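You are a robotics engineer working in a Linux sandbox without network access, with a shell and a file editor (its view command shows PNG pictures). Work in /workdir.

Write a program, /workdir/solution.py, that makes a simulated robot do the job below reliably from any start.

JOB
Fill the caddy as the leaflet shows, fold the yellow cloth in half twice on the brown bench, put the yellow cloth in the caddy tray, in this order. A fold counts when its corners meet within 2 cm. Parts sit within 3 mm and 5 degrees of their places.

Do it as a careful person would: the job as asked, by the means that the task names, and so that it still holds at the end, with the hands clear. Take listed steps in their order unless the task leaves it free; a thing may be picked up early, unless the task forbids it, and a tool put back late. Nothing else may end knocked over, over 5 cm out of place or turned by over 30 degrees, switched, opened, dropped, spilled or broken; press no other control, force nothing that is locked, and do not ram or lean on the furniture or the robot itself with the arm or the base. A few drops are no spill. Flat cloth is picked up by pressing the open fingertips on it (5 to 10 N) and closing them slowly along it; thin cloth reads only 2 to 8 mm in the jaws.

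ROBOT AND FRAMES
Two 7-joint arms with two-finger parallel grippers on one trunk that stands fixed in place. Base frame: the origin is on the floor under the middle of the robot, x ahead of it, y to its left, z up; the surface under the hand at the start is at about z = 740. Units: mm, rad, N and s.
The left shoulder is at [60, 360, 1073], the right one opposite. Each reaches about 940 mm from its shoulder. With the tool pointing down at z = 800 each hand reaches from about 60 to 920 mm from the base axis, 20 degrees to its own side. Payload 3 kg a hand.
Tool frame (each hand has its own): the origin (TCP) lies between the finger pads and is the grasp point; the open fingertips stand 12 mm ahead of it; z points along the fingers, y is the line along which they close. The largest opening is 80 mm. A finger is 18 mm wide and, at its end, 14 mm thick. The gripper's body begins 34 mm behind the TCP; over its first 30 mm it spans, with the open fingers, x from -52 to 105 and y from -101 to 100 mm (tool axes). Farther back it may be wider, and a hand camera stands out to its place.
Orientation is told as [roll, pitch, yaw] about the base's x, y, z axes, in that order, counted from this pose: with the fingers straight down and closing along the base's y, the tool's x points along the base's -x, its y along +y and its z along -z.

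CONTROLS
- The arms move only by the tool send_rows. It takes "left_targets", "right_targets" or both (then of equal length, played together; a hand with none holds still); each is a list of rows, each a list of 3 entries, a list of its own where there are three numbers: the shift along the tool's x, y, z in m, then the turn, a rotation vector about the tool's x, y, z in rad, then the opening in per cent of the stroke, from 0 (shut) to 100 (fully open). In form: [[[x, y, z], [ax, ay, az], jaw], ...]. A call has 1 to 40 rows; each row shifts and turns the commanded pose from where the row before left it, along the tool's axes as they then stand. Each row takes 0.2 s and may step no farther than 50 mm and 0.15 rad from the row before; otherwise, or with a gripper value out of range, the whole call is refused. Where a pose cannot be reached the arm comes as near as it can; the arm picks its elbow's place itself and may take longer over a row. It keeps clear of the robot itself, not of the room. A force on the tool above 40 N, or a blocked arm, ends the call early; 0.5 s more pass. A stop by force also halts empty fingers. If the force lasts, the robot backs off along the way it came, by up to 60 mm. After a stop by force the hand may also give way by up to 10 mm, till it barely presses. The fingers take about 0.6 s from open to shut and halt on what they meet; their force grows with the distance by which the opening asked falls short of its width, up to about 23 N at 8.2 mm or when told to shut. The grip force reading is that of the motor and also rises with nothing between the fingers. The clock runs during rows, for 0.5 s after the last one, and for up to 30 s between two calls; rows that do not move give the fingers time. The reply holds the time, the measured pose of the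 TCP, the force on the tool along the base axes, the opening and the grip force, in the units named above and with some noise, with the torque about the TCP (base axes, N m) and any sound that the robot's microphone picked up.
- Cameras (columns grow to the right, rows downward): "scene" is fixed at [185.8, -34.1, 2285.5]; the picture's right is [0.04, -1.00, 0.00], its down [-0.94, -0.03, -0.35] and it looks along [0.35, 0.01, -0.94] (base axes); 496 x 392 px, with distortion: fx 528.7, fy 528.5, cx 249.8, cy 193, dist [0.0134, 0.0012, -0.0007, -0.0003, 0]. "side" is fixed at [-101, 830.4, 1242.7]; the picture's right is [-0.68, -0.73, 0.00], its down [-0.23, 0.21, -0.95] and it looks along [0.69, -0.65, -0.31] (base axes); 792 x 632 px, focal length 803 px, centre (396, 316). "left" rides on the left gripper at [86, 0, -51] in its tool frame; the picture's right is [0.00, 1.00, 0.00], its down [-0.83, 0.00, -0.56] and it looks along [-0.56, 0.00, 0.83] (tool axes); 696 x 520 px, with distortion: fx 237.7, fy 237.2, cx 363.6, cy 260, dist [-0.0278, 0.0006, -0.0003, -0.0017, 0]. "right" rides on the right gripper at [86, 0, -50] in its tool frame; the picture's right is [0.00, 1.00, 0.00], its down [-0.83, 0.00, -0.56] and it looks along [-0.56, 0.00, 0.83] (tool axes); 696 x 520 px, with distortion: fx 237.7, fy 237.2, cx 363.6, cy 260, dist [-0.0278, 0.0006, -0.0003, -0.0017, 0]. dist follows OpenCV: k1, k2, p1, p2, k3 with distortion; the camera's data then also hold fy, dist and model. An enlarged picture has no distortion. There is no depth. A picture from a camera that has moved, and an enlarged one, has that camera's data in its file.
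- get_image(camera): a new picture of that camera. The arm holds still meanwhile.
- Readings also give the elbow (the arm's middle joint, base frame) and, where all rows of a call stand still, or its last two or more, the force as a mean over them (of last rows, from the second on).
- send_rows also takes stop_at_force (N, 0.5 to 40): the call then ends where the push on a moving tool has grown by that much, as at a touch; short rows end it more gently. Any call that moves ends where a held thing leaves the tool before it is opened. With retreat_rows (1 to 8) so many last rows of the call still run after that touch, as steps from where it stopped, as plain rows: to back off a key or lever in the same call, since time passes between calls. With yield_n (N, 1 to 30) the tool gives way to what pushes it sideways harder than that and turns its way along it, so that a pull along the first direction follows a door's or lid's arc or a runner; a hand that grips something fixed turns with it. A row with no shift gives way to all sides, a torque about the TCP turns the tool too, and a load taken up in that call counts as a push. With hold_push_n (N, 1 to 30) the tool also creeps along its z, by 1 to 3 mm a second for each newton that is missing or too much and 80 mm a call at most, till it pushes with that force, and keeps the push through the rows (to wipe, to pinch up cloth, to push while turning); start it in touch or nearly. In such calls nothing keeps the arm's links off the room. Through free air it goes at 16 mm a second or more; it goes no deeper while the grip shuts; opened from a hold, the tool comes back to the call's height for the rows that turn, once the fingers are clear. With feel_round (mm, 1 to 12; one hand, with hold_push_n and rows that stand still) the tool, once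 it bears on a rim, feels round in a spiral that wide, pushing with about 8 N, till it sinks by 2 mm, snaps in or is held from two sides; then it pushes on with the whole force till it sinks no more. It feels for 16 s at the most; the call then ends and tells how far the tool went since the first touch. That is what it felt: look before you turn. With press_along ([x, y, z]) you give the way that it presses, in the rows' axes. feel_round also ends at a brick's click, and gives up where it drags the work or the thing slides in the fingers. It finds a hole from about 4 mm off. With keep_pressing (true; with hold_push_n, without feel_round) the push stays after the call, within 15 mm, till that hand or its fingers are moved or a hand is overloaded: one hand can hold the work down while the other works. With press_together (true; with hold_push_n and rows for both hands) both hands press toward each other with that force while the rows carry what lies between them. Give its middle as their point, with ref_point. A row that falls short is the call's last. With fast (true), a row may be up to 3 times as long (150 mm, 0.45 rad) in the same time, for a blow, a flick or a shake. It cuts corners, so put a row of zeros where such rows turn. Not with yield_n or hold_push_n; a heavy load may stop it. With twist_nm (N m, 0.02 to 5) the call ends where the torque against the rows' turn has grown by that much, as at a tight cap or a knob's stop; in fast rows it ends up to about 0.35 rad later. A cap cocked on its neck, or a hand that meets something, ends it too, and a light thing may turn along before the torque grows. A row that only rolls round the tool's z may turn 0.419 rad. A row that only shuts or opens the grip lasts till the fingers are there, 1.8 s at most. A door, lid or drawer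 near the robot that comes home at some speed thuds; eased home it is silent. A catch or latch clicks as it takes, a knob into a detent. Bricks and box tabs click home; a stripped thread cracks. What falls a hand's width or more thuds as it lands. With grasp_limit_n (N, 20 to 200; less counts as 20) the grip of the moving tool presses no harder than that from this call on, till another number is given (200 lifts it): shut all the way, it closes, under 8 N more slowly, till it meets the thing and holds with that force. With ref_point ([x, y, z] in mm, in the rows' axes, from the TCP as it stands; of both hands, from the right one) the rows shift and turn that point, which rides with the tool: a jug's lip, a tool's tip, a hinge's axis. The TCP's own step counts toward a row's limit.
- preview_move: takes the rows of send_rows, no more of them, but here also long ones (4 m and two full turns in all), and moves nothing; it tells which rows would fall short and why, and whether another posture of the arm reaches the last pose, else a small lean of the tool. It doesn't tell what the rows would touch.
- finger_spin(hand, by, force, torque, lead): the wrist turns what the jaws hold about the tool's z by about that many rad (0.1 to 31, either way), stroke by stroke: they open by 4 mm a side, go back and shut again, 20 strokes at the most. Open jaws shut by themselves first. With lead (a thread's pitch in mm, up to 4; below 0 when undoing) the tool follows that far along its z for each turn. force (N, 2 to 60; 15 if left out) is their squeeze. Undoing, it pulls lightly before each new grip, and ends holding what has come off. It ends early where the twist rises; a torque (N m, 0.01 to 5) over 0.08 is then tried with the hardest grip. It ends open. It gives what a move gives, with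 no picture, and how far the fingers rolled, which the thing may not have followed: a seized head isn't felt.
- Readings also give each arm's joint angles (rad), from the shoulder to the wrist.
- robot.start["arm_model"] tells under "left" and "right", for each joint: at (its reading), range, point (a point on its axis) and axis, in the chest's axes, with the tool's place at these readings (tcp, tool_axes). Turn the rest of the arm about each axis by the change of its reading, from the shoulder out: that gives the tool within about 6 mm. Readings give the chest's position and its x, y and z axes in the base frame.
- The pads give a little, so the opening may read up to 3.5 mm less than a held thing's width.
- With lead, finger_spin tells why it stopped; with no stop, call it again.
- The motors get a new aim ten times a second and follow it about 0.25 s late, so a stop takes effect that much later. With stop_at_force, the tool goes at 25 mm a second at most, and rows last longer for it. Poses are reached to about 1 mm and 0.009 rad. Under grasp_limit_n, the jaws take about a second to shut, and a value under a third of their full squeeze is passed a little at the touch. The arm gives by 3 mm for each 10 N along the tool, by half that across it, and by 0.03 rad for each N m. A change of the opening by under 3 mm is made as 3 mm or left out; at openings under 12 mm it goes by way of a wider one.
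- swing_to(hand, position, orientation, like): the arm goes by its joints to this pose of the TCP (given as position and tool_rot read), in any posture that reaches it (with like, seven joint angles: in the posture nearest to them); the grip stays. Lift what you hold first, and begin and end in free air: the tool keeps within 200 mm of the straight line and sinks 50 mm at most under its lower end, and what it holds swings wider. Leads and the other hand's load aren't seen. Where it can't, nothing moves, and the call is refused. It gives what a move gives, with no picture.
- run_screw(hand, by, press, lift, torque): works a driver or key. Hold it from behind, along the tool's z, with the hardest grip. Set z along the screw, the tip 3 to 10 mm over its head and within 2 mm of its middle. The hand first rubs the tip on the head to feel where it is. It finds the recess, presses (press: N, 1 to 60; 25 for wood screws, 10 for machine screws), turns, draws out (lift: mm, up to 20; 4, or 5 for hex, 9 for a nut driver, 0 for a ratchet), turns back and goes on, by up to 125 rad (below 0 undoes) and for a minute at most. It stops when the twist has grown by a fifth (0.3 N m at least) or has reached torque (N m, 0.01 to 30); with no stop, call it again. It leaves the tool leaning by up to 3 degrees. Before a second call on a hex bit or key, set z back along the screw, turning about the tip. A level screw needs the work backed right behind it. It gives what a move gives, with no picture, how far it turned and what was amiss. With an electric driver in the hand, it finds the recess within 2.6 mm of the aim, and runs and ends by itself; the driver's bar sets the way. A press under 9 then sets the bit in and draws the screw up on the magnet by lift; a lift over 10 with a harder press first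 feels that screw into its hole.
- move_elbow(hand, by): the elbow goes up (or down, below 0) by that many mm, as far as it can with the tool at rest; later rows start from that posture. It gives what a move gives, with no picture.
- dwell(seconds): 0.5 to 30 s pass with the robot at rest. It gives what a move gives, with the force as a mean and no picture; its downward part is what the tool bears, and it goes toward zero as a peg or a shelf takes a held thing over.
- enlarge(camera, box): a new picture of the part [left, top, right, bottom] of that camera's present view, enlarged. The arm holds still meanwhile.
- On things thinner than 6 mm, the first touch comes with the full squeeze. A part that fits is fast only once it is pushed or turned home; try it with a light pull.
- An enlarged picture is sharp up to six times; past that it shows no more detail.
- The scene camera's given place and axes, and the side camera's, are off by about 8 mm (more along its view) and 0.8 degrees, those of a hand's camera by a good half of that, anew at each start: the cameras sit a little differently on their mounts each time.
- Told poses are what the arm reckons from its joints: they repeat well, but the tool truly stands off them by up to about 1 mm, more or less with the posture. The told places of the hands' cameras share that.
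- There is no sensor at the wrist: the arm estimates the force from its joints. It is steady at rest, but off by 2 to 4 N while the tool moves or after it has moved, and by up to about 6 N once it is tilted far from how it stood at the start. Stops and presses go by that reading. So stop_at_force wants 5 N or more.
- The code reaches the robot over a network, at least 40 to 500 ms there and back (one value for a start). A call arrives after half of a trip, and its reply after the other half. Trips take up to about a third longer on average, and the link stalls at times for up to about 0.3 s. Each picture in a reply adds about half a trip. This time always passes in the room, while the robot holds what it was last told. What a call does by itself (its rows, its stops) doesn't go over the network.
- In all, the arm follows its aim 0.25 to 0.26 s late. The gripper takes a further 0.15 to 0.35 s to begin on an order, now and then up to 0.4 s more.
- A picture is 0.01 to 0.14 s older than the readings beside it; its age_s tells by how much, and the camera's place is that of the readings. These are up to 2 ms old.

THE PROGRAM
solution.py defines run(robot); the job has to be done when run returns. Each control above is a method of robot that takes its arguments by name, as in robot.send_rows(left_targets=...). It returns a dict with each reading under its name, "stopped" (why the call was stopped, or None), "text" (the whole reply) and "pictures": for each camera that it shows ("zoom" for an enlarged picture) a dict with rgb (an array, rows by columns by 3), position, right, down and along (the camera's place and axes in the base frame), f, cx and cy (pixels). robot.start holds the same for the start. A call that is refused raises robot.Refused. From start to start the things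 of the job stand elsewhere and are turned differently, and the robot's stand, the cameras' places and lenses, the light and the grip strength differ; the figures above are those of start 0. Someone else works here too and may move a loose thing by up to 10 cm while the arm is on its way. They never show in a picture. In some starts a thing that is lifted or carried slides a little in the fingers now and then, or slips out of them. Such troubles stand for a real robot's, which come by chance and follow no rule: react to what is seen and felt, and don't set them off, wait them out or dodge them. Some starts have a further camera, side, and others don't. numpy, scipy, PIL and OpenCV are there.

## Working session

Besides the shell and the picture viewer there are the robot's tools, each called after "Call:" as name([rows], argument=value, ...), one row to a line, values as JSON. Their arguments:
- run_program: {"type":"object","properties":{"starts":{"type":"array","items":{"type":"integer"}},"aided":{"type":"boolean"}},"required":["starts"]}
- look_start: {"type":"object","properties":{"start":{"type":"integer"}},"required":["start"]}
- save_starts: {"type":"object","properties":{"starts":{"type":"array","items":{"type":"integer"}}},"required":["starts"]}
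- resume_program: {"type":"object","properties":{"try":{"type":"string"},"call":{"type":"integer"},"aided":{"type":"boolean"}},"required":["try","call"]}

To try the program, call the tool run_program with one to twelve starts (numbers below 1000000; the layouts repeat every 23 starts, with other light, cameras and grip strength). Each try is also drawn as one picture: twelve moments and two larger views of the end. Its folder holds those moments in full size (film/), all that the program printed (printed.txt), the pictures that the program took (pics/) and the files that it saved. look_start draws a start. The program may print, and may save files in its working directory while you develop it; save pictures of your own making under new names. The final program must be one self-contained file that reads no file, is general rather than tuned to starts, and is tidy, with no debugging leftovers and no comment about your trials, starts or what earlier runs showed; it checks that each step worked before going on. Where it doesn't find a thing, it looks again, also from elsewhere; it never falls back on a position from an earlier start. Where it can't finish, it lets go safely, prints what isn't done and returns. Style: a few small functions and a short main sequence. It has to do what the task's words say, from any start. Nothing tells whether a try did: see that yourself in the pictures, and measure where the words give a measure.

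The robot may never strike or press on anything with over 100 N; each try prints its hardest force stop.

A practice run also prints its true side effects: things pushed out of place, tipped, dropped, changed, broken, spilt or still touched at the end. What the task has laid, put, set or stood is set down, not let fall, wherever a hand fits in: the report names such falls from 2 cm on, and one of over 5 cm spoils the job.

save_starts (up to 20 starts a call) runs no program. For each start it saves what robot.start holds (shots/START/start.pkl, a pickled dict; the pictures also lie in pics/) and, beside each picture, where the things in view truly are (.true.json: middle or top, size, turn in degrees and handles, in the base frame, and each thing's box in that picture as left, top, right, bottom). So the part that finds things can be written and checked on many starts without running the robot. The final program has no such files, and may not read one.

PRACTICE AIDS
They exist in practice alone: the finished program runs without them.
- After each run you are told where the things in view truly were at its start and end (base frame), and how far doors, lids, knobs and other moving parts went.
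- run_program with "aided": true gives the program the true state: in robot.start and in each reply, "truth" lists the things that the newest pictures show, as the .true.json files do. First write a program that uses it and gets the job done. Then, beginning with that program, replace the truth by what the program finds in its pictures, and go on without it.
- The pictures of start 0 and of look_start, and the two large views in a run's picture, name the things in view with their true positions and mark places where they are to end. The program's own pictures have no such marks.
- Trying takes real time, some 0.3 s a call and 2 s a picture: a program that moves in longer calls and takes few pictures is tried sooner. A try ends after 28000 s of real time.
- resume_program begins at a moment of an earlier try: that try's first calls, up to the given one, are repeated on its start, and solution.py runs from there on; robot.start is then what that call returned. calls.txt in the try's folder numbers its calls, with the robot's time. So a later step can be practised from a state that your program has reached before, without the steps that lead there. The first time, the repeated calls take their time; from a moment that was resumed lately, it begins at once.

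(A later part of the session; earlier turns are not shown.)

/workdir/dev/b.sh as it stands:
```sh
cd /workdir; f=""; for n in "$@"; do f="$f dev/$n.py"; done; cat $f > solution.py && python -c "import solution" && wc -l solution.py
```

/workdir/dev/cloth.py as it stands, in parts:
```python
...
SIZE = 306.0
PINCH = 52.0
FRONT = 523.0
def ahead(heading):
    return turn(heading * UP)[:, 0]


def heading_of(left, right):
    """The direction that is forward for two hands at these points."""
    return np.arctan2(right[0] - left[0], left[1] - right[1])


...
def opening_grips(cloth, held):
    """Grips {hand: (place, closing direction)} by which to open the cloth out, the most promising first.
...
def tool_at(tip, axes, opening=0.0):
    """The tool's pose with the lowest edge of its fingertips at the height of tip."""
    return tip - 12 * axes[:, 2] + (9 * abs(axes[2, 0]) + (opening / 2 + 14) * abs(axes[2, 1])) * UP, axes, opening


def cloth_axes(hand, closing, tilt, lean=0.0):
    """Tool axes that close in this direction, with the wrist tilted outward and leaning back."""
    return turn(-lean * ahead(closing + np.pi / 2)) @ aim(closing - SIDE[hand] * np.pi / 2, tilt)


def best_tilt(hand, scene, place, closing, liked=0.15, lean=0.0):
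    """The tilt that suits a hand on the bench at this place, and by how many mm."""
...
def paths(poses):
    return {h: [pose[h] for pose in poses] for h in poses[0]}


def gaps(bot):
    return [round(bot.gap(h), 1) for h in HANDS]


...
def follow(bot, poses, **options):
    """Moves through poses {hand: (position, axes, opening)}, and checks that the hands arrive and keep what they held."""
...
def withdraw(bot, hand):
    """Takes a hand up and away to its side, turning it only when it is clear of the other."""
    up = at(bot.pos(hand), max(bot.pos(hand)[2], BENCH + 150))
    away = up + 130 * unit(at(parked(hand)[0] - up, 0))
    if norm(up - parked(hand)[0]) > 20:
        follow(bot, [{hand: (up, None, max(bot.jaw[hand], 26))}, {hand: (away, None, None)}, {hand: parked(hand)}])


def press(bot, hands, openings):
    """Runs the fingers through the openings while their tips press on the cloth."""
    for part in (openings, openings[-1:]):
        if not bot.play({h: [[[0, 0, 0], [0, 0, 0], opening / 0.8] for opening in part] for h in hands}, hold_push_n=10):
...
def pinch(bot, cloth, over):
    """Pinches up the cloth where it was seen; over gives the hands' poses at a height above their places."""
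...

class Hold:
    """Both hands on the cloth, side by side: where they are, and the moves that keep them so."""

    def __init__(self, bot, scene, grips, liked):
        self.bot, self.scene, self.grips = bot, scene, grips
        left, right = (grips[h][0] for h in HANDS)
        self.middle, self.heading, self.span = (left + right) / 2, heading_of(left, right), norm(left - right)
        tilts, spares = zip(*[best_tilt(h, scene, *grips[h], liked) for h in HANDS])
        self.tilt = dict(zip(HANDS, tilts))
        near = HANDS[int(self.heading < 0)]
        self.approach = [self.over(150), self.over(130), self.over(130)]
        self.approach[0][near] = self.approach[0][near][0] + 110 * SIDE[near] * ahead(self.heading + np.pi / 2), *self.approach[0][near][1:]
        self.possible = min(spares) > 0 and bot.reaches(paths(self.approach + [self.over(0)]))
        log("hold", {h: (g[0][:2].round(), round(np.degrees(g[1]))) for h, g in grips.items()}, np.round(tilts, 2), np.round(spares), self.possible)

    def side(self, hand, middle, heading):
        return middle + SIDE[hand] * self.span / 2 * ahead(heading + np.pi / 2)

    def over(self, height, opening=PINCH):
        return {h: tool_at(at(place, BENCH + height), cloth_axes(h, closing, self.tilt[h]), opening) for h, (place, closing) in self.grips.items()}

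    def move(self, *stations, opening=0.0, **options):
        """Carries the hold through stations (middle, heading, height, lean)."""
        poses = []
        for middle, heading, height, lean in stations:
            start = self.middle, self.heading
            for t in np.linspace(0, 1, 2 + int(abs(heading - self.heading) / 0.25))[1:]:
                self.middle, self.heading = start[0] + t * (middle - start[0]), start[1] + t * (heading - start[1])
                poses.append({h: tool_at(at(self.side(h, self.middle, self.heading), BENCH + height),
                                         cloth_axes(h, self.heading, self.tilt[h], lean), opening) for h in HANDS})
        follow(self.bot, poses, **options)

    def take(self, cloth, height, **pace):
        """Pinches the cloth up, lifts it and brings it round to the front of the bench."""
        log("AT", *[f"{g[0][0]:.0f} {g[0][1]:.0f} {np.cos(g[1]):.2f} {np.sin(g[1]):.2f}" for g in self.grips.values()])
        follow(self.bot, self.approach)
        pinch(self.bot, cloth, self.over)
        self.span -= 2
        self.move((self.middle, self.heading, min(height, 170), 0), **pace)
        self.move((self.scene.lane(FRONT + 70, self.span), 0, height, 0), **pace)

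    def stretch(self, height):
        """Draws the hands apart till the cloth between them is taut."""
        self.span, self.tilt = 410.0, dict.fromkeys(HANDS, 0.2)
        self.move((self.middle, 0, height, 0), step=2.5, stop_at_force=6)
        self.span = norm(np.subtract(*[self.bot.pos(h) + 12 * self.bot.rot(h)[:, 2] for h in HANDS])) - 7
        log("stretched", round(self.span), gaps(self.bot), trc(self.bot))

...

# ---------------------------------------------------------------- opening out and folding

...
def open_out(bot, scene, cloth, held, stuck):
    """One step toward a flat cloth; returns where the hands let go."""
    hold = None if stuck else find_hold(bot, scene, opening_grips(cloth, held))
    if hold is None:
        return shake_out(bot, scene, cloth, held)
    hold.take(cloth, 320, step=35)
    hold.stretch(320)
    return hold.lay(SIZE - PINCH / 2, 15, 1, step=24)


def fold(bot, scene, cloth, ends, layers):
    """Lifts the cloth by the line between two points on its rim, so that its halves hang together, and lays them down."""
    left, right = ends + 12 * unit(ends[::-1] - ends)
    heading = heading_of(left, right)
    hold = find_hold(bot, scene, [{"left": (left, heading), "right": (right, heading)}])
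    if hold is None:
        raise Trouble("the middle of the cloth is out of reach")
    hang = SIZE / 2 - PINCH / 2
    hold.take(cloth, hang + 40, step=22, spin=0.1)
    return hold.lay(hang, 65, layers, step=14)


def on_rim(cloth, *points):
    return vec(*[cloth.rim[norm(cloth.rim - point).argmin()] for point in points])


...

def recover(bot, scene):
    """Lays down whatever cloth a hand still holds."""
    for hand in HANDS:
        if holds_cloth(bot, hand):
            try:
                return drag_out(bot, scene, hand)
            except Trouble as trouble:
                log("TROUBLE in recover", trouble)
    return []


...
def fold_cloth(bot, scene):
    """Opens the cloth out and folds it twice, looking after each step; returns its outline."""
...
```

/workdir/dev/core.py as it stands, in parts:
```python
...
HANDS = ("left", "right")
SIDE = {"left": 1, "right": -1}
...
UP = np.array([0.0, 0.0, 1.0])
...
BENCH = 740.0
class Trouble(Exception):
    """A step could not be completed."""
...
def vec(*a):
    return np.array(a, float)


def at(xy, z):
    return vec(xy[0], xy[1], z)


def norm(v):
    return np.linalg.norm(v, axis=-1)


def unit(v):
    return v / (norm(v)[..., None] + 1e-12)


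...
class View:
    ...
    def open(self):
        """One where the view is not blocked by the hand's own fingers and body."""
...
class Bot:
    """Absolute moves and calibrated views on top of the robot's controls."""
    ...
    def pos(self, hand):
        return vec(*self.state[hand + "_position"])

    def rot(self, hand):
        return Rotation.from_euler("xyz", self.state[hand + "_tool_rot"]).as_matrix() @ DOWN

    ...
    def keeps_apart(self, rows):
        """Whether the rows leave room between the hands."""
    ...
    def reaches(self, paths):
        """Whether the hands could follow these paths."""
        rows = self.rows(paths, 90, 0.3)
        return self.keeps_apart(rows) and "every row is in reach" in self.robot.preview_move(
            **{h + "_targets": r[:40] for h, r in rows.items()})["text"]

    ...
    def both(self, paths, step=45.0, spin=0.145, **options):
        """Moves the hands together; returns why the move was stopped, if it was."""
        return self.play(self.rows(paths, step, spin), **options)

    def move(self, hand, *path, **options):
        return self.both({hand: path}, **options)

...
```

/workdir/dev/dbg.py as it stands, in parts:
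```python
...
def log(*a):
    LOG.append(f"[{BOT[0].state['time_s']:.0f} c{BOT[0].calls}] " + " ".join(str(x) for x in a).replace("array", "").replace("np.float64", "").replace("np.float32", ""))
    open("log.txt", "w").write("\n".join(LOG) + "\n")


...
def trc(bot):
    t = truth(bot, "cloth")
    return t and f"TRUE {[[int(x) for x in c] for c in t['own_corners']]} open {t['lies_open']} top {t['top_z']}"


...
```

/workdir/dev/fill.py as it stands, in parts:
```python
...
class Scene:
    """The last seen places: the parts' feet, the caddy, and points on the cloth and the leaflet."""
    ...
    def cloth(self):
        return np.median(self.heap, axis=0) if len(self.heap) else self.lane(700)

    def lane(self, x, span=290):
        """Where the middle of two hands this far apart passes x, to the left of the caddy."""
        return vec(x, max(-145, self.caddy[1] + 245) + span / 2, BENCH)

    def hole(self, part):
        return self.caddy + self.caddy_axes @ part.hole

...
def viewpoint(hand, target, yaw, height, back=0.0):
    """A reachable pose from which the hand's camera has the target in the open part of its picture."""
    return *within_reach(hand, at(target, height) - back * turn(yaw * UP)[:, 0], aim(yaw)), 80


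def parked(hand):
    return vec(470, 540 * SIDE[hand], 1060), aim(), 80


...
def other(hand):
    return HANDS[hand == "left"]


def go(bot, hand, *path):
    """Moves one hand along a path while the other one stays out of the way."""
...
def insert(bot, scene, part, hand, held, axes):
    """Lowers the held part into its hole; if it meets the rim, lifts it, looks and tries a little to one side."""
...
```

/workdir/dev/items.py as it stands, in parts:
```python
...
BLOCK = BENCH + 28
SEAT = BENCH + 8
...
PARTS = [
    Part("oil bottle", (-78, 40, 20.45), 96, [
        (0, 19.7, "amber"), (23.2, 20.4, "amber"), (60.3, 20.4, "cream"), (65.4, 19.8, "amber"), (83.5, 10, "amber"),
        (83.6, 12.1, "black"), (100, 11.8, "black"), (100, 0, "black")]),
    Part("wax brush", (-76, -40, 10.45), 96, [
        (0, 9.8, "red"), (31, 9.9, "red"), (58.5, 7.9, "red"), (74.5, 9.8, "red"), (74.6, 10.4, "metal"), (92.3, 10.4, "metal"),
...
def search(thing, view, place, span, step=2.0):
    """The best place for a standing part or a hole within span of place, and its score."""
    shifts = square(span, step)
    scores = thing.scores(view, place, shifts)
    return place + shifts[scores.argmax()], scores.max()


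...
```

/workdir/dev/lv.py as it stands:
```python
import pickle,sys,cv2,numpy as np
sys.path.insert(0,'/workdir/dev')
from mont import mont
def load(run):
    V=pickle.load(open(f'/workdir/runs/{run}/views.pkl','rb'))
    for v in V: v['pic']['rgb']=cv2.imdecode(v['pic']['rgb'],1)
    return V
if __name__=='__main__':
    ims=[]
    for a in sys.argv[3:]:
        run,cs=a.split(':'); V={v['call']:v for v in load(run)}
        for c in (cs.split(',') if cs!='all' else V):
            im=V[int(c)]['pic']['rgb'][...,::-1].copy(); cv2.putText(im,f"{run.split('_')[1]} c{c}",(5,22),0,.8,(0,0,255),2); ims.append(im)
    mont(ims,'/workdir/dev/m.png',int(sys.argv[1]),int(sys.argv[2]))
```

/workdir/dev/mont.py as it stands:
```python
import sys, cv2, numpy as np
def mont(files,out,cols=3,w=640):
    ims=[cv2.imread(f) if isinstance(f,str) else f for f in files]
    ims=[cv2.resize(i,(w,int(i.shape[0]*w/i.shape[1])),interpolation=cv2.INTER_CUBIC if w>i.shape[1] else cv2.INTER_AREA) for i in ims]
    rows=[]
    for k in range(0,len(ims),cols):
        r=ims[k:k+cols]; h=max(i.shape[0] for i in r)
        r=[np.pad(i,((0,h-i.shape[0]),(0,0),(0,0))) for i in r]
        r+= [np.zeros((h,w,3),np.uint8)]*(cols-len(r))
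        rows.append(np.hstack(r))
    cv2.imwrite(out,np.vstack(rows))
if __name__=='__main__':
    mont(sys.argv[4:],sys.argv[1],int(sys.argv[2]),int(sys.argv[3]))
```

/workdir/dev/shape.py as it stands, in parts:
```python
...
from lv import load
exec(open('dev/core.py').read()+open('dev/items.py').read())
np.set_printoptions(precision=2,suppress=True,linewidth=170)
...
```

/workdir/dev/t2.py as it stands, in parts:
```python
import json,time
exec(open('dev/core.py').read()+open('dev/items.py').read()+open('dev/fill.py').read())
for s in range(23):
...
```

```bash
cd /workdir && grep mount runs/013_start1/log.txt | cut -c1-200; python - <<'E'
import sys; sys.path.insert(0,'dev')
from lv import *
np.set_printoptions(suppress=True,precision=4)
V=load('013_start1'); 
print({v['hand']:v['mount'].round(4).tolist() for v in V})
E
cat > dev/r1.py <<'E'


def resumed(robot):
    """dev only: bot and scene for a resumed try"""
    bot, scene = Bot(robot), Scene()
    bot.mount = {h: vec(*m) for h, m in MOUNT.items()}
    scene.caddy = vec(730, CADDY_Y, BLOCK)
    scene.feet = {p: at(scene.hole(p), SEAT) for p in PARTS}
    scene.seated = list(PARTS)
    return bot, scene
E
```

```text
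[17 c15] mount {'left': ([-0.47,  4.26, -4.56, -0.  ,  0.  , -0.01]), 'right': ([ 2.49, -2.19,  1.07, -0.01,  0.  ,  0.  ])} [ 730.83 -170.98  768.  ] 0.0014931954424280806 {'oil bottle': ([584.4, 334
{'left': [-0.4671, 4.2579, -4.5575, -0.0025, 0.0033, -0.005], 'right': [0.0, 0.0, 0.0, 0.0, 0.0, 0.0]}
```

```bash
cd /workdir && cat > dev/c7.py <<'E'


MOUNT = {'left': [-0.4671, 4.2579, -4.5575, -0.0025, 0.0033, -0.005], 'right': [2.49, -2.19, 1.07, -0.007, 0.002, 0.002]}
CADDY_Y = -170
STEPS = 3


def run(robot):
    bot, scene = resumed(robot)
    fold_cloth(bot, scene)
    log("FOLDED", trc(bot))
E
sh dev/b.sh core items fill cloth r1 c7 dbg
```

```text
1409 solution.py
```

Call:
resume_program(try="runs/013_start1", call=71, aided=true)

```text
start 1: the program ran to its end; ended at 207 s after 33 calls; force stops 0; side effects: ck oil on the floor; ck brush on the floor; ck pen on the floor; ck filler on the floor; ck graphite on the floor; ck cloth is still touched; picture: runs/015_start1/film.png
truly, at the start (base frame, mm): door oil bottle middle [587.0, 335.0, 790.0], turned 36.0 degrees; round wax brush middle [849.0, 415.0, 800.0], turned -83.0 degrees; touch-up pen middle [739.0, 313.0, 796.0], turned -101.0 degrees; small wax tin middle [785.0, 642.0, 761.0], turned 128.0 degrees; filler stick middle [945.0, 463.0, 779.0], turned -108.0 degrees; lock graphite puffer middle [665.0, 331.0, 788.0], turned -121.0 degrees; yellow cloth middle [746.0, 227.0, 760.0], its own corners [[691.0, 232.0, 741.0], [744.0, 120.0, 741.0], [753.0, 212.0, 796.0], [802.0, 356.0, 741.0]], 25% lying open; brown bench top [871.0, 150.0, 740.0], turned -90.0 degrees; caddy tray top [790.0, -170.0, 748.0], turned -90.0 degrees; plywood caddy middle [730.0,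 -170.0, 762.0], turned -90.0 degrees
truly, at the end (base frame, mm): door oil bottle middle [292.0, 572.0, 20.0], turned 84.0 degrees; round wax brush middle [481.0, 565.0, 11.0], turned -88.0 degrees; touch-up pen middle [-1378.0, -184.0, 8.0], turned -36.0 degrees; small wax tin middle [785.0, 642.0, 761.0], turned 128.0 degrees; filler stick middle [806.0, 554.0, 14.0], turned -91.0 degrees; lock graphite puffer middle [-143.0, 1057.0, 12.0], turned -58.0 degrees; yellow cloth middle [645.0, 219.0, 825.0], its own corners [[633.0, 189.0, 741.0], [607.0, 215.0, 742.0], [590.0, 235.0, 741.0], [649.0, 263.0, 741.0]], 12% lying open; brown bench top [871.0, 150.0, 740.0], turned -90.0 degrees; caddy tray top [790.0, -170.0, 748.0], turned -90.0 degrees; leaflet middle [1034.0, 186.0, 873.0], turned -94.0 degrees; plywood caddy middle [730.0, -170.0, 762.0], turned -90.0 degrees
opped}")
<run_path>.Trouble: a hand did not get there: None
```

```bash
cd /workdir && cut -c1-330 runs/015_start1/log.txt
```

```text
[145 c6] SEEN 0.93 True TRUE [[798, 14, 747], [568, 0, 754], [551, 313, 741], [785, 324, 745]] open 0.87 top 754.0
[145 c6] oblong [320.44 269.15 313.37 276.17] 1.012
[145 c6] hold {'left': (([706., 306.]), 3), 'right': (([719.,  16.]), 3)} [ 0.15 -0.15] [18. 18.] True
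[145 c6] AT 706 306 1.00 0.04 719 16 1.00 0.04
[150 c8] still 1.0 1424
[157 c10] shut [2.5, 2.5] [(1.6), (1.7)]
[158 c11] pinched [2.5, 2.5] TRUE [[776, 11, 745], [589, 2, 754], [570, 316, 741], [762, 321, 745]] open 0.75 top 773.0
[165 c14] hang [2.5, 2.5] {'left': (0.1500000000000007), 'right': (-0.04999999999999949)} TRUE [[494, 66, 770], [477, 68, 771], [493, 378, 769], [505, 378, 770]] open 0.11 top 925.0
[170 c15] laid [2.5, 2.5] TRUE [[539, 65, 741], [536, 70, 754], [539, 384, 742], [542, 382, 741]] open 0.49 top 772.0
[182 c22] SEEN 0.55 True TRUE [[539, 65, 741], [536, 70, 754], [539, 384, 742], [542, 382, 741]] open 0.52 top 754.0
[182 c22] oblong [320.63 158.63 317.8  159.25] 1.008
[182 c22] hold {'left': (([678., 224.]), -91), 'right': (([542., 227.]), -91)} [0.15 0.15] [18 18] True
[182 c22] AT 678 224 -0.02 -1.00 542 227 -0.02 -1.00
[189 c24] still 1.0 945
[197 c26] shut [3.9, 2.5] [(1.4), (2.5)]
[199 c27] pinched [3.9, 2.5] TRUE [[542, 82, 741], [537, 92, 753], [535, 363, 743], [542, 370, 741]] open 0.46 top 773.0
[204 c29] SHORT {'left': (([675.4, 227.3, 921.7]), ([593.  , 210.82, 920.21])), 'right': (([539.4, 204.5, 920.7]), ([593.  ,  73.21, 920.21]))} ['(row 3: the arm would meet the other arm; short by 5.0 mm and 0.035 rad)']
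[204 c29] TROUBLE a hand did not get there: None [3.9, 2.5] TRUE [[591, 196, 741], [541, 188, 774], [540, 206, 767], [595, 254, 741]] open 0.1 top 928.0
[205 c30] SHORT {'right': (([539.5, 204.5, 920.8]), ([ 470., -540., 1060.]))} ['(row 2: the arm would meet the other arm; short by 43.0 mm and 0.0 rad)']
[205 c30] TROUBLE in recover a hand did not get there: None
[206 c31] SHORT {'right': (([539.5, 204.5, 920.8]), ([ 470., -540., 1060.]))} ['(row 2: the arm would meet the other arm; short by 43.0 mm and 0.0 rad)']
[206 c31] Traceback (most recent call last):
  File "solution.py", line 1404, in run
    _run(robot)
    ~~~~^^^^^^^
  File "solution.py", line 1339, in run
    fold_cloth(bot, scene)
    ~~~~~~~~~~^^^^^^^^^^^^
  File "solution.py", line 1301, in fold_cloth
    cloth = see_cloth(bot, scene, near)
  File "solution.py", line 1196, in see_cloth
    withdraw(bot, "right")
    ~~~~~~~~^^^^^^^^^^^^^^
  File "solution.py", line 1097, in withdraw
    follow(bot, [{hand: (up, None, max(bot.jaw[hand], 26))}, {hand: (away, None, None)}, {hand: parked(hand)}])
    ~~~~~~^^^^^^^^^^^^^^^^^^^^^^^^^^^^^^^^^^^^^^^^^^^^^^^^^^^^^^^^^^^^^^^^^^^^^^^^^^^^^^^^^^^^^^^^^^^^^^^^^^^^^
  File "solution.py", line 1085, in follow
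    raise Trouble(f"a hand did not get there: {stopped}")
<run_path>.Trouble: a hand did not get there: None

[206 c31] real 159
```

View /workdir/runs/015_start1/film.png

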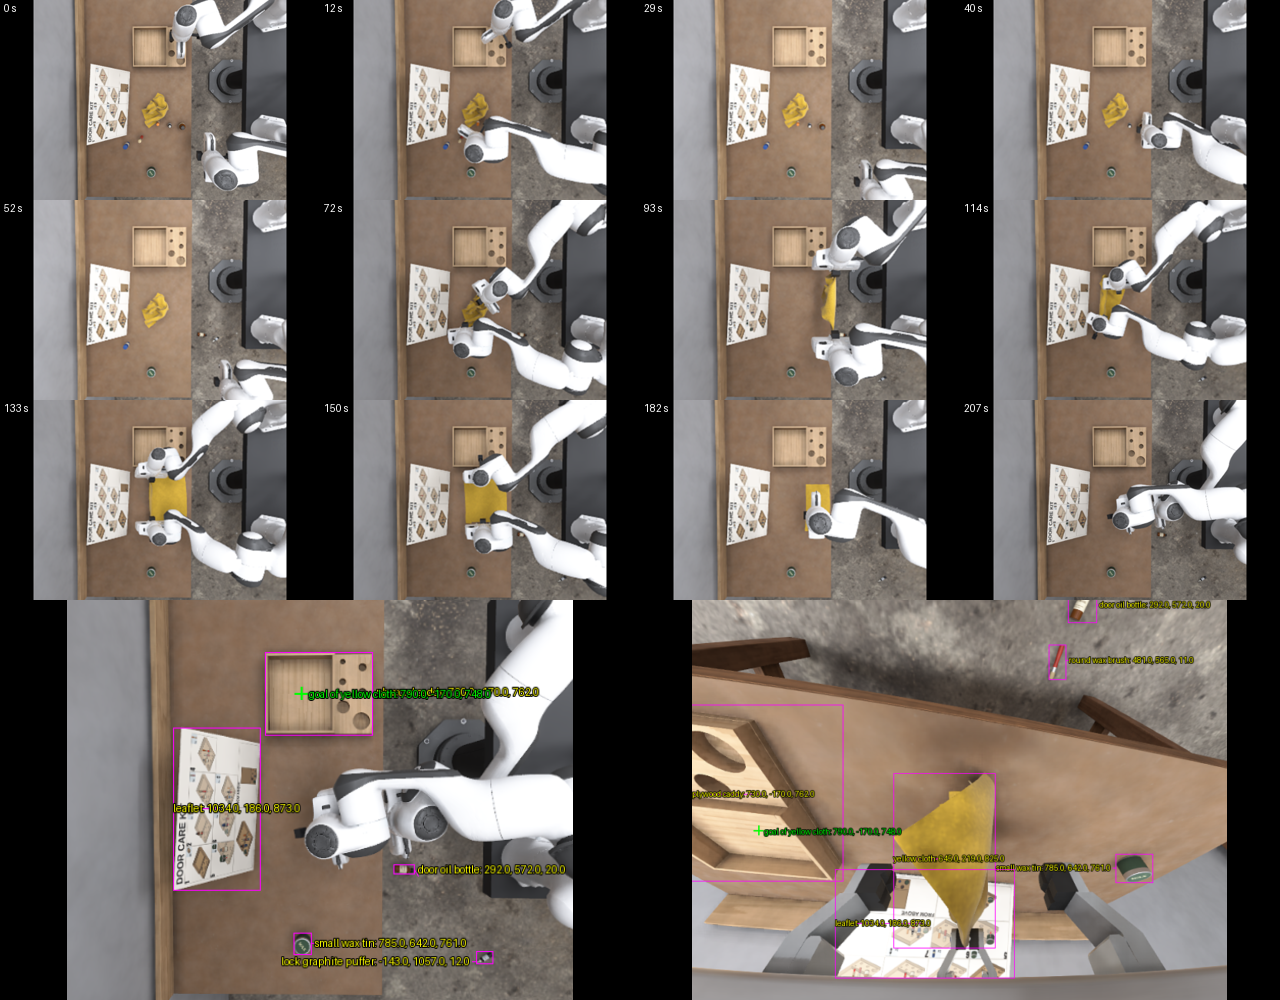

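```bash
cd /workdir && ls runs/015_start1 runs/015_start1/film; tail -8 runs/015_start1/calls.txt | cut -c1-300; python - <<'E'
import pickle
s=pickle.load(open('shots/0/start.pkl','rb'))
print(s['arm_model'])
E
```

```text
runs/015_start1:
calls.txt
film
film.png
log.txt
pics
printed.txt
solution.py
views.pkl

runs/015_start1/film:
00_0s.png
01_12s.png
02_29s.png
03_40s.png
04_52s.png
05_72s.png
06_93s.png
07_114s.png
08_133s.png
09_150s.png
10_182s.png
11_207s.png
97 189.0 s get_image
98 190.7 s send_rows
99 197.4 s send_rows
100 198.6 s send_rows
101 201.1 s send_rows
102 203.5 s send_rows
103 204.7 s send_rows
104 206.5 s send_rows
{'left': {'at': [-0.81577, -0.40073, -0.00803, 2.4487, -0.00227, 1.09327, -0.81943], 'range': [[-2.86234, 2.86234], [-1.72788, 1.72788], [-2.86234, 2.86234], [0.10472, 3.03687], [-2.86234, 2.86234], [-0.57596, 3.12414], [-3.64774, 2.07694]], 'point': [[60.0, 360.0, 0.0], [60.0, 360.0, 0.0], [-24.5, 270.2, 291.0], [27.1, 326.0, 323.1], [285.0, 603.7, 220.1], [285.0, 603.7, 220.1], [345.0, 668.1, 113.1]], 'axis': [[0.0, 0.0, -1.0], [-0.7283, 0.6853, 0.0], [0.2673, 0.2841, -0.9208], [-0.7333, 0.68, -0.0031], [-0.605, -0.6504, 0.4593], [-0.7325, 0.6807, -0.001], [-0.001, 0.0005, 1.0]], 'slides': [False, False, False, False, False, False, False], 'tcp': [345.1, 668.1, 13.1], 'tool_axes': [[-1.0, -0.0027, -0.001], [-0.0027, 1.0, -0.0005], [0.001, -0.0005, -1.0]]}, 'right': {'at': [0.29199, 0.12985, 0.07487, 2.10399, -0.01204, 0.90932, 0.37158], 'range': [[-2.86234, 2.86234], [-1.72788, 1.72788], [-2.86234, 2.86234], [0.10472, 3.03687], [-2.86234, 2.86234], [-0.57596, 3.12414], [-3.64774, 2.07694]], 'point': [[60.0, -360.0, 0.0], [60.0, -360.0, 0.0], [99.2, -348.2, 313.3], [175.5, -318.8, 302.7], [505.0, -190.7, 131.5], [505.0, -190.7, 131.5], [586.8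, -158.6, 24.4]], 'axis': [[0.0, 0.0, 1.0], [-0.2879, 0.9576, 0.0], [0.1239, 0.0373, 0.9916], [-0.3582, 0.9336, 0.0097], [0.734, 0.2879, -0.6151], [-0.365, 0.931, 0.0002], [-0.0012, -0.0002, -1.0]], 'slides': [False, False, False, False, False, False, False], 'tcp': [586.6, -158.6, -75.6], 'tool_axes': [[-1.0, -0.0021, 0.0012], [-0.0021, 1.0, -0.0002], [-0.0012, -0.0002, -1.0]]}}
```

```bash
cd /workdir && cat > dev/p2.py <<'E'


def run(robot):
    import re
    bot = Bot(robot)
    span = 122
    for y in (0, 120, 225):
        follow(bot, [{"left": viewpoint("left", vec(600, y, 0), 0.0, 1080), "right": parked("right")}] * 2)
        for xn in (556, 600):
          for deg in (-93, -80, -65):
            line = ""
            for tn in (0.15, 0.35, 0.6):
                for tf in (-0.3, -0.1, 0.15, 0.35):
                    hd = np.radians(deg)
                    tilt = {"left": tf, "right": tn}
                    def pose(mid, hd, z):
                        return {h: tool_at(at(mid + SIDE[h] * span / 2 * ahead(hd + np.pi / 2), BENCH + z), cloth_axes(h, hd, tilt[h]), 52) for h in HANDS}
                    mid = vec(xn + 61, y, 0)
                    first = pose(mid, hd, 150)
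                    first["right"] = (first["right"][0] - 110 * ahead(hd + np.pi / 2), *first["right"][1:])
                    end = vec(593, y - 84, 0)
                    poses = [first, pose(mid, hd, 130), pose(mid, hd, 0), pose(mid, hd, 167)] + [pose(mid + t * (end - mid), hd * (1 - t), 167) for t in np.arange(1, 7) / 6]
                    rows = bot.rows(paths(poses), 120, 0.4)
                    if not bot.keeps_apart(rows):
                        line += "  H"
                        continue
                    text = robot.preview_move(**{h + "_targets": r[:40] for h, r in rows.items()})["text"]
                    if "every row is in reach" in text:
                        line += "  ."
                    else:
                        n = int(re.search(r"rows? (\d+)", text).group(1))
                        line += f"{n - len(rows['left']):3d}"
                line += " |"
            log(y, xn, deg, line)
E
sh dev/b.sh core items fill cloth p2 dbg
```

```text
1422 solution.py
```

Call:
run_program(starts=[1], aided=true)

```text
start 1: the program ran to its end; ended at 22 s after 183 calls; force stops 0; side effects: none; picture: runs/016_start1/film.png
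truly, at the start (base frame, mm): door oil bottle middle [587.0, 335.0, 790.0], turned 36.0 degrees; round wax brush middle [849.0, 415.0, 800.0], turned -83.0 degrees; touch-up pen middle [739.0, 313.0, 796.0], turned -101.0 degrees; small wax tin middle [785.0, 642.0, 761.0], turned 128.0 degrees; filler stick middle [945.0, 463.0, 779.0], turned -108.0 degrees; lock graphite puffer middle [665.0, 331.0, 788.0], turned -121.0 degrees; yellow cloth middle [746.0, 227.0, 760.0], its own corners [[691.0, 232.0, 741.0], [744.0, 120.0, 741.0], [753.0, 212.0, 796.0], [802.0, 356.0, 741.0]], 25% lying open; brown bench top [871.0, 150.0, 740.0], turned -90.0 degrees; caddy tray top [790.0, -170.0, 748.0], turned -90.0 degrees; plywood caddy middle [730.0, -170.0, 762.0], turned -90.0 degrees
truly, at the end (base frame, mm): door oil bottle middle [587.0, 335.0, 790.0], turned 36.0 degrees; round wax brush middle [849.0, 415.0, 800.0], turned -83.0 degrees; touch-up pen middle [739.0, 313.0, 796.0], turned -101.0 degrees; small wax tin middle [785.0, 642.0, 761.0], turned 128.0 degrees; filler stick middle [945.0, 463.0, 779.0], turned -108.0 degrees; lock graphite puffer middle [665.0, 331.0, 788.0], turned -121.0 degrees; yellow cloth middle [746.0, 227.0, 760.0], its own corners [[691.0, 232.0, 741.0], [744.0, 120.0, 741.0], [753.0, 212.0, 796.0], [802.0, 356.0, 741.0]], 25% lying open; brown bench top [871.0, 150.0, 740.0], turned -90.0 degrees; caddy tray top [790.0, -170.0, 748.0], turned -90.0 degrees
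```

```bash
cd /workdir && cut -c1-200 runs/016_start1/log.txt
```

```text
[3 c1] 0 556 -93   H-10 -9  . |  H -9  .  . | -9  .  .  . |
[3 c1] 0 556 -80   H -9  .  . |  H-10  .  . | -4  .  .  . |
[3 c1] 0 556 -65   H  .  .  . |  H  .  .  . |  .  .  .  . |
[3 c1] 0 600 -93   H-10 -9-11 |  H-10  .-11 | -9  .  .-11 |
[3 c1] 0 600 -80   H-10 -9-11 |  H -9  .-11 | -6  .  .-11 |
[3 c1] 0 600 -65   H-10  .  . |  H  .  .  . |  .  .  .  . |
[10 c2] 120 556 -93   H-10-10  . |  H -9  .  . | -9  .  .  . |
[10 c2] 120 556 -80   H -9-10  . |  H-10  .  . | -6  .  .  . |
[10 c2] 120 556 -65   H-10  .  . |  H  .  .  . |  .  .  .  . |
[10 c2] 120 600 -93   H-10 -9-10 |  H-10  .  . | -9  .  .  . |
[10 c2] 120 600 -80   H-10-10  . |  H -9  .  . |-10  .  .  . |
[10 c2] 120 600 -65   H-10  .  . |  H  .  .  . |  .  .  .  . |
[16 c3] 225 556 -93   H-10 -4 -3 |  H-10  .  . |-10  .  .  . |
[16 c3] 225 556 -80   H-10 -5  . |  H -9  .  . |-10  .  .  . |
[16 c3] 225 556 -65   H-10  .  . |  H -6  .  . |  .  .  .  . |
[16 c3] 225 600 -93   H-10-10-10 |  H -9 -2  . |-10 -3  .  . |
[16 c3] 225 600 -80   H-11-10  . |  H-10  .  . |-10  .  .  . |
[16 c3] 225 600 -65   H-10-10  . |  H-10  .  . |  .  .  .  . |
[16 c3] real 474
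```

```bash
cd /workdir && python dev/lv.py 2 900 015_start1:22,24
```

```text
(no output)
```

View /workdir/dev/m.png

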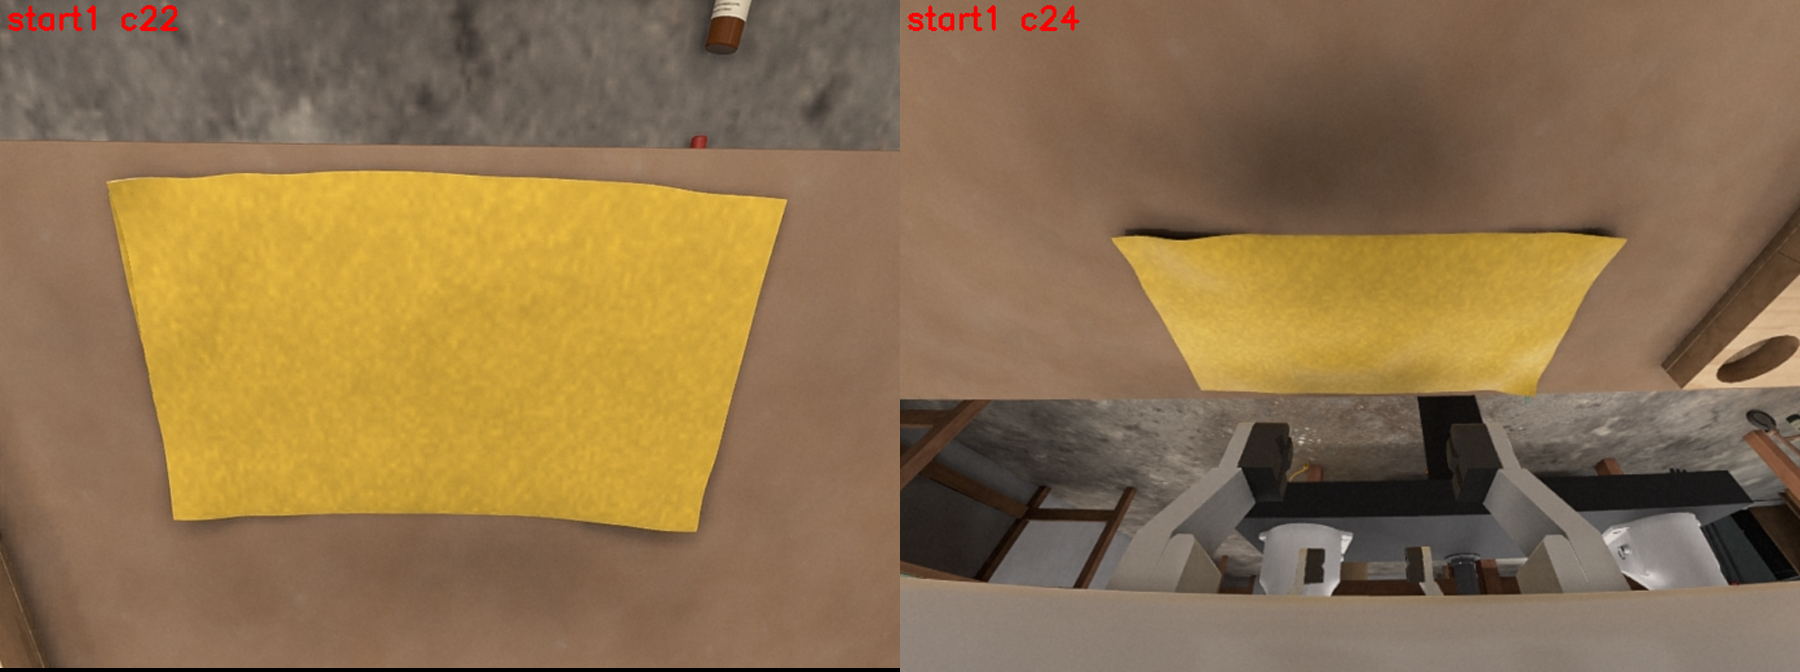

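```bash
cd /workdir && python - <<'E'
s=open('dev/cloth.py').read()
a=s.index('class Hold:'); b=s.index('    def stretch(self')
s=s[:a]+'''class Hold:
    """Both hands on the cloth, side by side: where they are, and the moves that keep them so."""

    def __init__(self, bot, scene, grips, height, more_tilt):
        self.bot, self.scene, self.grips, self.height = bot, scene, grips, height
        left, right = (grips[h][0] for h in HANDS)
        self.middle, self.heading, self.span = (left + right) / 2, heading_of(left, right), norm(left - right) - 2
        near = HANDS[int(self.heading < 0)]
        liked = {h: 0.15 + more_tilt + 0.25 * abs(np.sin(self.heading)) * (h == near) for h in HANDS}
        tilts, spares = zip(*[best_tilt(h, scene, *grips[h], liked[h]) for h in HANDS])
        self.tilt = dict(zip(HANDS, tilts))
        self.approach = [self.over(150), self.over(130), self.over(130)]
        self.approach[0][near] = self.approach[0][near][0] + 110 * SIDE[near] * ahead(self.heading + np.pi / 2), *self.approach[0][near][1:]
        self.front = scene.lane(FRONT + 70, self.span)
        self.lift = [self.pose(self.middle + t * (self.front - self.middle), (1 - t) * self.heading, max(t * height, min(height, 170)))
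                     for t in np.linspace(0, 1, 7)]
        self.possible = min(spares) > 0 and bot.reaches(paths(self.approach + [self.over(0)] + self.lift))
        log("hold", {h: (g[0][:2].round(), round(np.degrees(g[1]))) for h, g in grips.items()}, np.round(tilts, 2), np.round(spares), self.possible)

    def over(self, height, opening=PINCH):
        return {h: tool_at(at(place, BENCH + height), cloth_axes(h, closing, self.tilt[h]), opening) for h, (place, closing) in self.grips.items()}

    def side(self, hand, middle, heading=0.0):
        return middle + SIDE[hand] * self.span / 2 * ahead(heading + np.pi / 2)

    def pose(self, middle, heading, height, lean=0.0, opening=0.0):
        return {h: tool_at(at(self.side(h, middle, heading), BENCH + height), cloth_axes(h, heading, self.tilt[h], lean), opening) for h in HANDS}

    def take(self, cloth, **pace):
        """Pinches the cloth up, lifts it and brings it round to the front of the bench."""
        log("AT", *[f"{g[0][0]:.0f} {g[0][1]:.0f} {np.cos(g[1]):.2f} {np.sin(g[1]):.2f}" for g in self.grips.values()])
        follow(self.bot, self.approach)
        pinch(self.bot, cloth, self.over)
        follow(self.bot, self.lift, **pace)

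'''+s[b:]
a=s.index('    def stretch(self'); b=s.index('# ---------------------------------------------------------------- opening out')
s=s[:a]+'''    def stretch(self):
        """Draws the hands apart till the cloth between them is taut."""
        self.span, self.tilt = 410.0, dict.fromkeys(HANDS, 0.2)
        follow(self.bot, [self.pose(self.front, 0, self.height)], step=2.5, stop_at_force=6)
        self.span = norm(np.subtract(*[self.bot.pos(h) + 12 * self.bot.rot(h)[:, 2] for h in HANDS])) - 7
        log("stretched", round(self.span), gaps(self.bot), trc(self.bot))

    def lay(self, hang, margin, layers, **pace):
        """Draws the cloth, which hangs this far, over the bench's front edge and the margin beyond, and lets go.

        The opened fingers stroke the pleat that they held down flat."""
        front, end = (self.scene.lane(FRONT + x, self.span) for x in (-40, hang + margin - 45))
        stroke, lean = end + [42, 0, 0], hang / 1100
        self.tilt = {h: best_tilt(h, self.scene, self.side(h, stroke), 0, self.tilt[h], lean)[0] for h in HANDS}
        follow(self.bot, [self.pose(front, 0, self.height)], **pace)
        log("hang", gaps(self.bot), np.round(list(self.tilt.values()), 2), trc(self.bot))
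        follow(self.bot, [self.pose(front, 0, hang / 2), self.pose(end - [hang / 3, 0, 0], 0, 10 + hang / 9, lean / 2),
                          self.pose(end, 0, 8 + 1.5 * layers, lean)], **pace)
        log("laid", gaps(self.bot), trc(self.bot))
        self.bot.both({h: [(None, None, 26)] for h in HANDS})
        follow(self.bot, [self.pose(stroke, 0, 5 + 2.2 * layers, lean, 26)], step=14)
        follow(self.bot, [self.pose(stroke - [10, 0, 0], 0, 120, lean, 26)])
        return [self.side(h, end + [25, 0, 0]) for h in HANDS]


def find_hold(bot, scene, choices, height):
    """A hold with the first of these grips that both hands can take and lift to the height, or None."""
    holds = (Hold(bot, scene, grips, height, more_tilt) for grips in choices for more_tilt in (0.0, 0.2))
    return next((hold for hold in holds if hold.possible), None)


'''+s[b:]
s=s.replace('''find_hold(bot, scene, opening_grips(cloth, held))''','''find_hold(bot, scene, opening_grips(cloth, held), SIZE + 15)''')
s=s.replace('''    hold.take(cloth, 320, step=35)
    hold.stretch(320)
''','''    hold.take(cloth, step=35)
    hold.stretch()
''')
a=s.index('def fold(bot'); b=s.index('def on_rim')
s=s[:a]+'''def fold(bot, scene, cloth, crease, layers):
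    """Lifts the cloth by the crease, so that its halves hang together, and lays them down."""
    hang, heading = SIZE / 2 - PINCH / 2, heading_of(*crease)
    hold = find_hold(bot, scene, [{h: (end, heading) for h, end in zip(HANDS, crease)}], hang + 40)
    if hold is None:
        raise Trouble("the middle of the cloth is out of reach")
    hold.take(cloth, step=22, spin=0.1)
    return hold.lay(hang, 80, layers, step=14)


'''+s[b:]
a=s.index('def on_rim'); b=s.index('def recover')
s=s[:a]+'''def crease_through(cloth, points, insets):
    """The ends of the line through the rim near two points, set in so that the fingers stand on the cloth."""
    ends = vec(*[cloth.rim[norm(cloth.rim - point).argmin()] for point in points])
    return ends + vec(*insets)[:, None] * unit(ends[::-1] - ends)


def first_crease(cloth):
    near, far = cloth.corners(0)[:2], cloth.corners(0)[:1:-1]
    return crease_through(cloth, near + SIZE / 2 * unit(far - near), (14, 14))


def second_crease(cloth):
    corners = cloth.corners(0)
    return crease_through(cloth, (corners[2:].mean(0), corners[:2].mean(0)), (12, 27))


'''+s[b:]
s=s.replace('''    if norm(up - parked(hand)[0]) > 20:
        follow(bot, [{hand: (up, None, max(bot.jaw[hand], 26))}, {hand: (away, None, None)}, {hand: parked(hand)}])
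''','''    if norm(up - parked(hand)[0]) > 20:
        path = [(up, None, max(bot.jaw[hand], 26)), (away, None, None), parked(hand)]
        bot.move(hand, *path)
        if norm(bot.pos(hand) - parked(hand)[0]) > 20:
            bot.move(other(hand), (bot.pos(other(hand)) + 170 * UP, None, None))
            follow(bot, [{hand: pose} for pose in path[1:]])
''')
open('dev/cloth.py','w').write(s)
s=open('dev/fill.py').read()
s=s.replace("+ span / 2, BENCH)","+ max(span, 290) / 2, BENCH)")
open('dev/fill.py','w').write(s)
s=open('dev/core.py').read()
s=s.replace("self.rows(paths, 90, 0.3)","self.rows(paths, 120, 0.4)")
open('dev/core.py','w').write(s)
E
sh dev/b.sh core items fill cloth r1 c7 dbg
```

```text
1408 solution.py
```

Call:
resume_program(try="runs/013_start1", call=71, aided=true)

```text
start 1: the program ran to its end; ended at 258 s after 50 calls; force stops 0; side effects: ck oil on the floor; ck brush on the floor; ck pen on the floor; ck filler on the floor; ck graphite on the floor; ck cloth is still touched; picture: runs/017_start1/film.png
truly, at the start (base frame, mm): door oil bottle middle [587.0, 335.0, 790.0], turned 36.0 degrees; round wax brush middle [849.0, 415.0, 800.0], turned -83.0 degrees; touch-up pen middle [739.0, 313.0, 796.0], turned -101.0 degrees; small wax tin middle [785.0, 642.0, 761.0], turned 128.0 degrees; filler stick middle [945.0, 463.0, 779.0], turned -108.0 degrees; lock graphite puffer middle [665.0, 331.0, 788.0], turned -121.0 degrees; yellow cloth middle [746.0, 227.0, 760.0], its own corners [[691.0, 232.0, 741.0], [744.0, 120.0, 741.0], [753.0, 212.0, 796.0], [802.0, 356.0, 741.0]], 25% lying open; brown bench top [871.0, 150.0, 740.0], turned -90.0 degrees; caddy tray top [790.0, -170.0, 748.0], turned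 -90.0 degrees; plywood caddy middle [730.0, -170.0, 762.0], turned -90.0 degrees
truly, at the end (base frame, mm): door oil bottle middle [292.0, 572.0, 20.0], turned 84.0 degrees; round wax brush middle [481.0, 565.0, 11.0], turned -88.0 degrees; small wax tin middle [785.0, 642.0, 761.0], turned 128.0 degrees; yellow cloth middle [669.0, 235.0, 746.0], its own corners [[505.0, 313.0, 738.0], [552.0, 91.0, 741.0], [770.0, 130.0, 743.0], [686.0, 312.0, 749.0]], 59% lying open; brown bench top [871.0, 150.0, 740.0], turned -90.0 degrees; caddy tray top [790.0, -170.0, 748.0], turned -90.0 degrees; leaflet middle [1034.0, 186.0, 873.0], turned -94.0 degrees; plywood caddy middle [730.0, -170.0, 762.0], turned -90.0 degrees
is not folded")
<run_path>.Trouble: the cloth is not folded
```

```bash
cd /workdir && cut -c1-230 runs/017_start1/log.txt
```

```text
[145 c6] SEEN 0.93 True TRUE [[798, 14, 747], [568, 0, 754], [551, 313, 741], [785, 324, 745]] open 0.87 top 754.0
[145 c6] oblong [320.39 269.24 313.84 276.23] 1.012
[145 c6] hold {'left': (([705., 304.]), 3), 'right': (([719.,  17.]), 3)} [ 0.15 -0.15] [18. 18.] True
[145 c6] AT 705 304 1.00 0.05 719 17 1.00 0.05
[150 c8] still 1.0 1454
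[156 c10] shut [2.5, 2.5] [(1.3), (1.8)]
[157 c11] pinched [2.5, 2.5] TRUE [[776, 12, 745], [590, 1, 754], [570, 315, 741], [760, 320, 745]] open 0.75 top 774.0
[163 c13] hang [2.5, 2.5] [0.15 0.  ] TRUE [[496, 66, 772], [470, 68, 775], [495, 375, 770], [497, 378, 770]] open 0.1 top 927.0
[169 c14] laid [2.5, 2.5] TRUE [[552, 66, 741], [551, 69, 754], [553, 384, 742], [557, 383, 741]] open 0.48 top 772.0
[182 c21] SEEN 0.55 True TRUE [[552, 66, 741], [550, 69, 754], [553, 384, 742], [556, 383, 741]] open 0.51 top 754.0
[182 c21] oblong [319.77 158.33 318.23 160.72] 1.006
[182 c21] hold {'left': (([692., 224.]), -91), 'right': (([571., 227.]), -91)} [0.15 0.35] [18 18] True
[182 c21] AT 692 224 -0.02 -1.00 571 227 -0.02 -1.00
[189 c23] still 1.0 958
[200 c25] shut [8.4, 2.5] [(1.2), (2.5)]
[201 c26] pinched [8.1, 2.5] TRUE [[556, 78, 741], [550, 94, 755], [548, 362, 742], [560, 375, 741]] open 0.46 top 771.0
[211 c28] hang [4.2, 2.5] [0.15 0.35] TRUE [[471, 224, 719], [500, 145, 771], [485, 142, 769], [468, 232, 717]] open 0.09 top 926.0
[217 c29] laid [4.2, 2.5] TRUE [[509, 232, 741], [557, 146, 741], [552, 138, 741], [505, 234, 743]] open 0.28 top 776.0
[229 c36] SEEN 0.34 True TRUE [[509, 232, 741], [557, 146, 741], [554, 140, 741], [505, 233, 743]] open 0.32 top 775.0
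[229 c36] oblong [184.92 160.84 156.81 161.31] 1.169
[229 c36] oblong [184.92 160.84 156.81 161.31] 1.169
[229 c36] oblong [184.92 160.84 156.81 161.31] 1.169
[229 c36] pair 0.87 [506. 236.] [715. 130.]
[229 c36] hold {'left': (([545., 257.]), 63), 'right': (([699., 168.]), 63)} [ 0.35 -0.6 ] [18. -2.] False
[229 c36] hold {'left': (([545., 257.]), 63), 'right': (([699., 168.]), 63)} [ 0.35 -0.6 ] [18. -2.] False
[229 c36] hold {'left': (([545., 257.]), 63), 'right': (([699., 168.]), 63)} [ 0.35 -0.6 ] [18. -2.] False
[229 c36] hold {'left': (([545., 257.]), 63), 'right': (([699., 168.]), 63)} [ 0.35 -0.6 ] [18. -2.] False
[229 c36] pair 0.84 [575. 332.] [555. 141.]
[229 c36] hold {'left': (([599., 313.]), -6), 'right': (([594., 146.]), -6)} [0.15 0.15] [18 18] True
[229 c36] AT 599 313 0.99 -0.11 594 146 0.99 -0.11
[234 c38] still 1.0 595
[241 c40] shut [6.2, 2.8] [(2.6), (1.6)]
[243 c41] pinched [2.8, 2.5] TRUE [[512, 244, 741], [570, 153, 741], [576, 137, 741], [517, 257, 743]] open 0.28 top 789.0
[248 c43] stretched 178 [2.8, 2.5] TRUE [[568, 285, 777], [598, 103, 817], [590, 122, 1045], [558, 278, 971]] open 0.11 top 1083.0
[250 c44] hang [2.8, 2.5] [0.2  0.35] TRUE [[445, 278, 781], [501, 114, 818], [481, 127, 1043], [446, 273, 974]] open 0.1 top 1086.0
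[256 c45] laid [2.8, 2.8] TRUE [[505, 313, 738], [552, 91, 741], [769, 135, 742], [688, 314, 752]] open 0.57 top 783.0
[258 c47] SHORT {'left': (([778.4, 310.3, 765.1]), ([812.04, 311.25, 767.11])), 'right': (([772. , 130.1, 767.5]), ([812.16, 127.01, 767.89]))} ['(row 1: the arm is stretched; short by 8.0 mm and 0.0 rad)']
[258 c47] TROUBLE a hand did not get there: None [25.8, 25.8] TRUE [[505, 313, 738], [552, 91, 741], [770, 130, 743], [686, 312, 749]] open 0.59 top 779.0
[258 c47] Traceback (most recent call last):
  File "solution.py", line 1403, in run
    _run(robot)
    ~~~~^^^^^^^
  File "solution.py", line 1338, in run
    fold_cloth(bot, scene)
    ~~~~~~~~~~^^^^^^^^^^^^
  File "solution.py", line 1318, in fold_cloth
    raise Trouble("the cloth is not folded")
<run_path>.Trouble: the cloth is not folded

[258 c47] real 427
```

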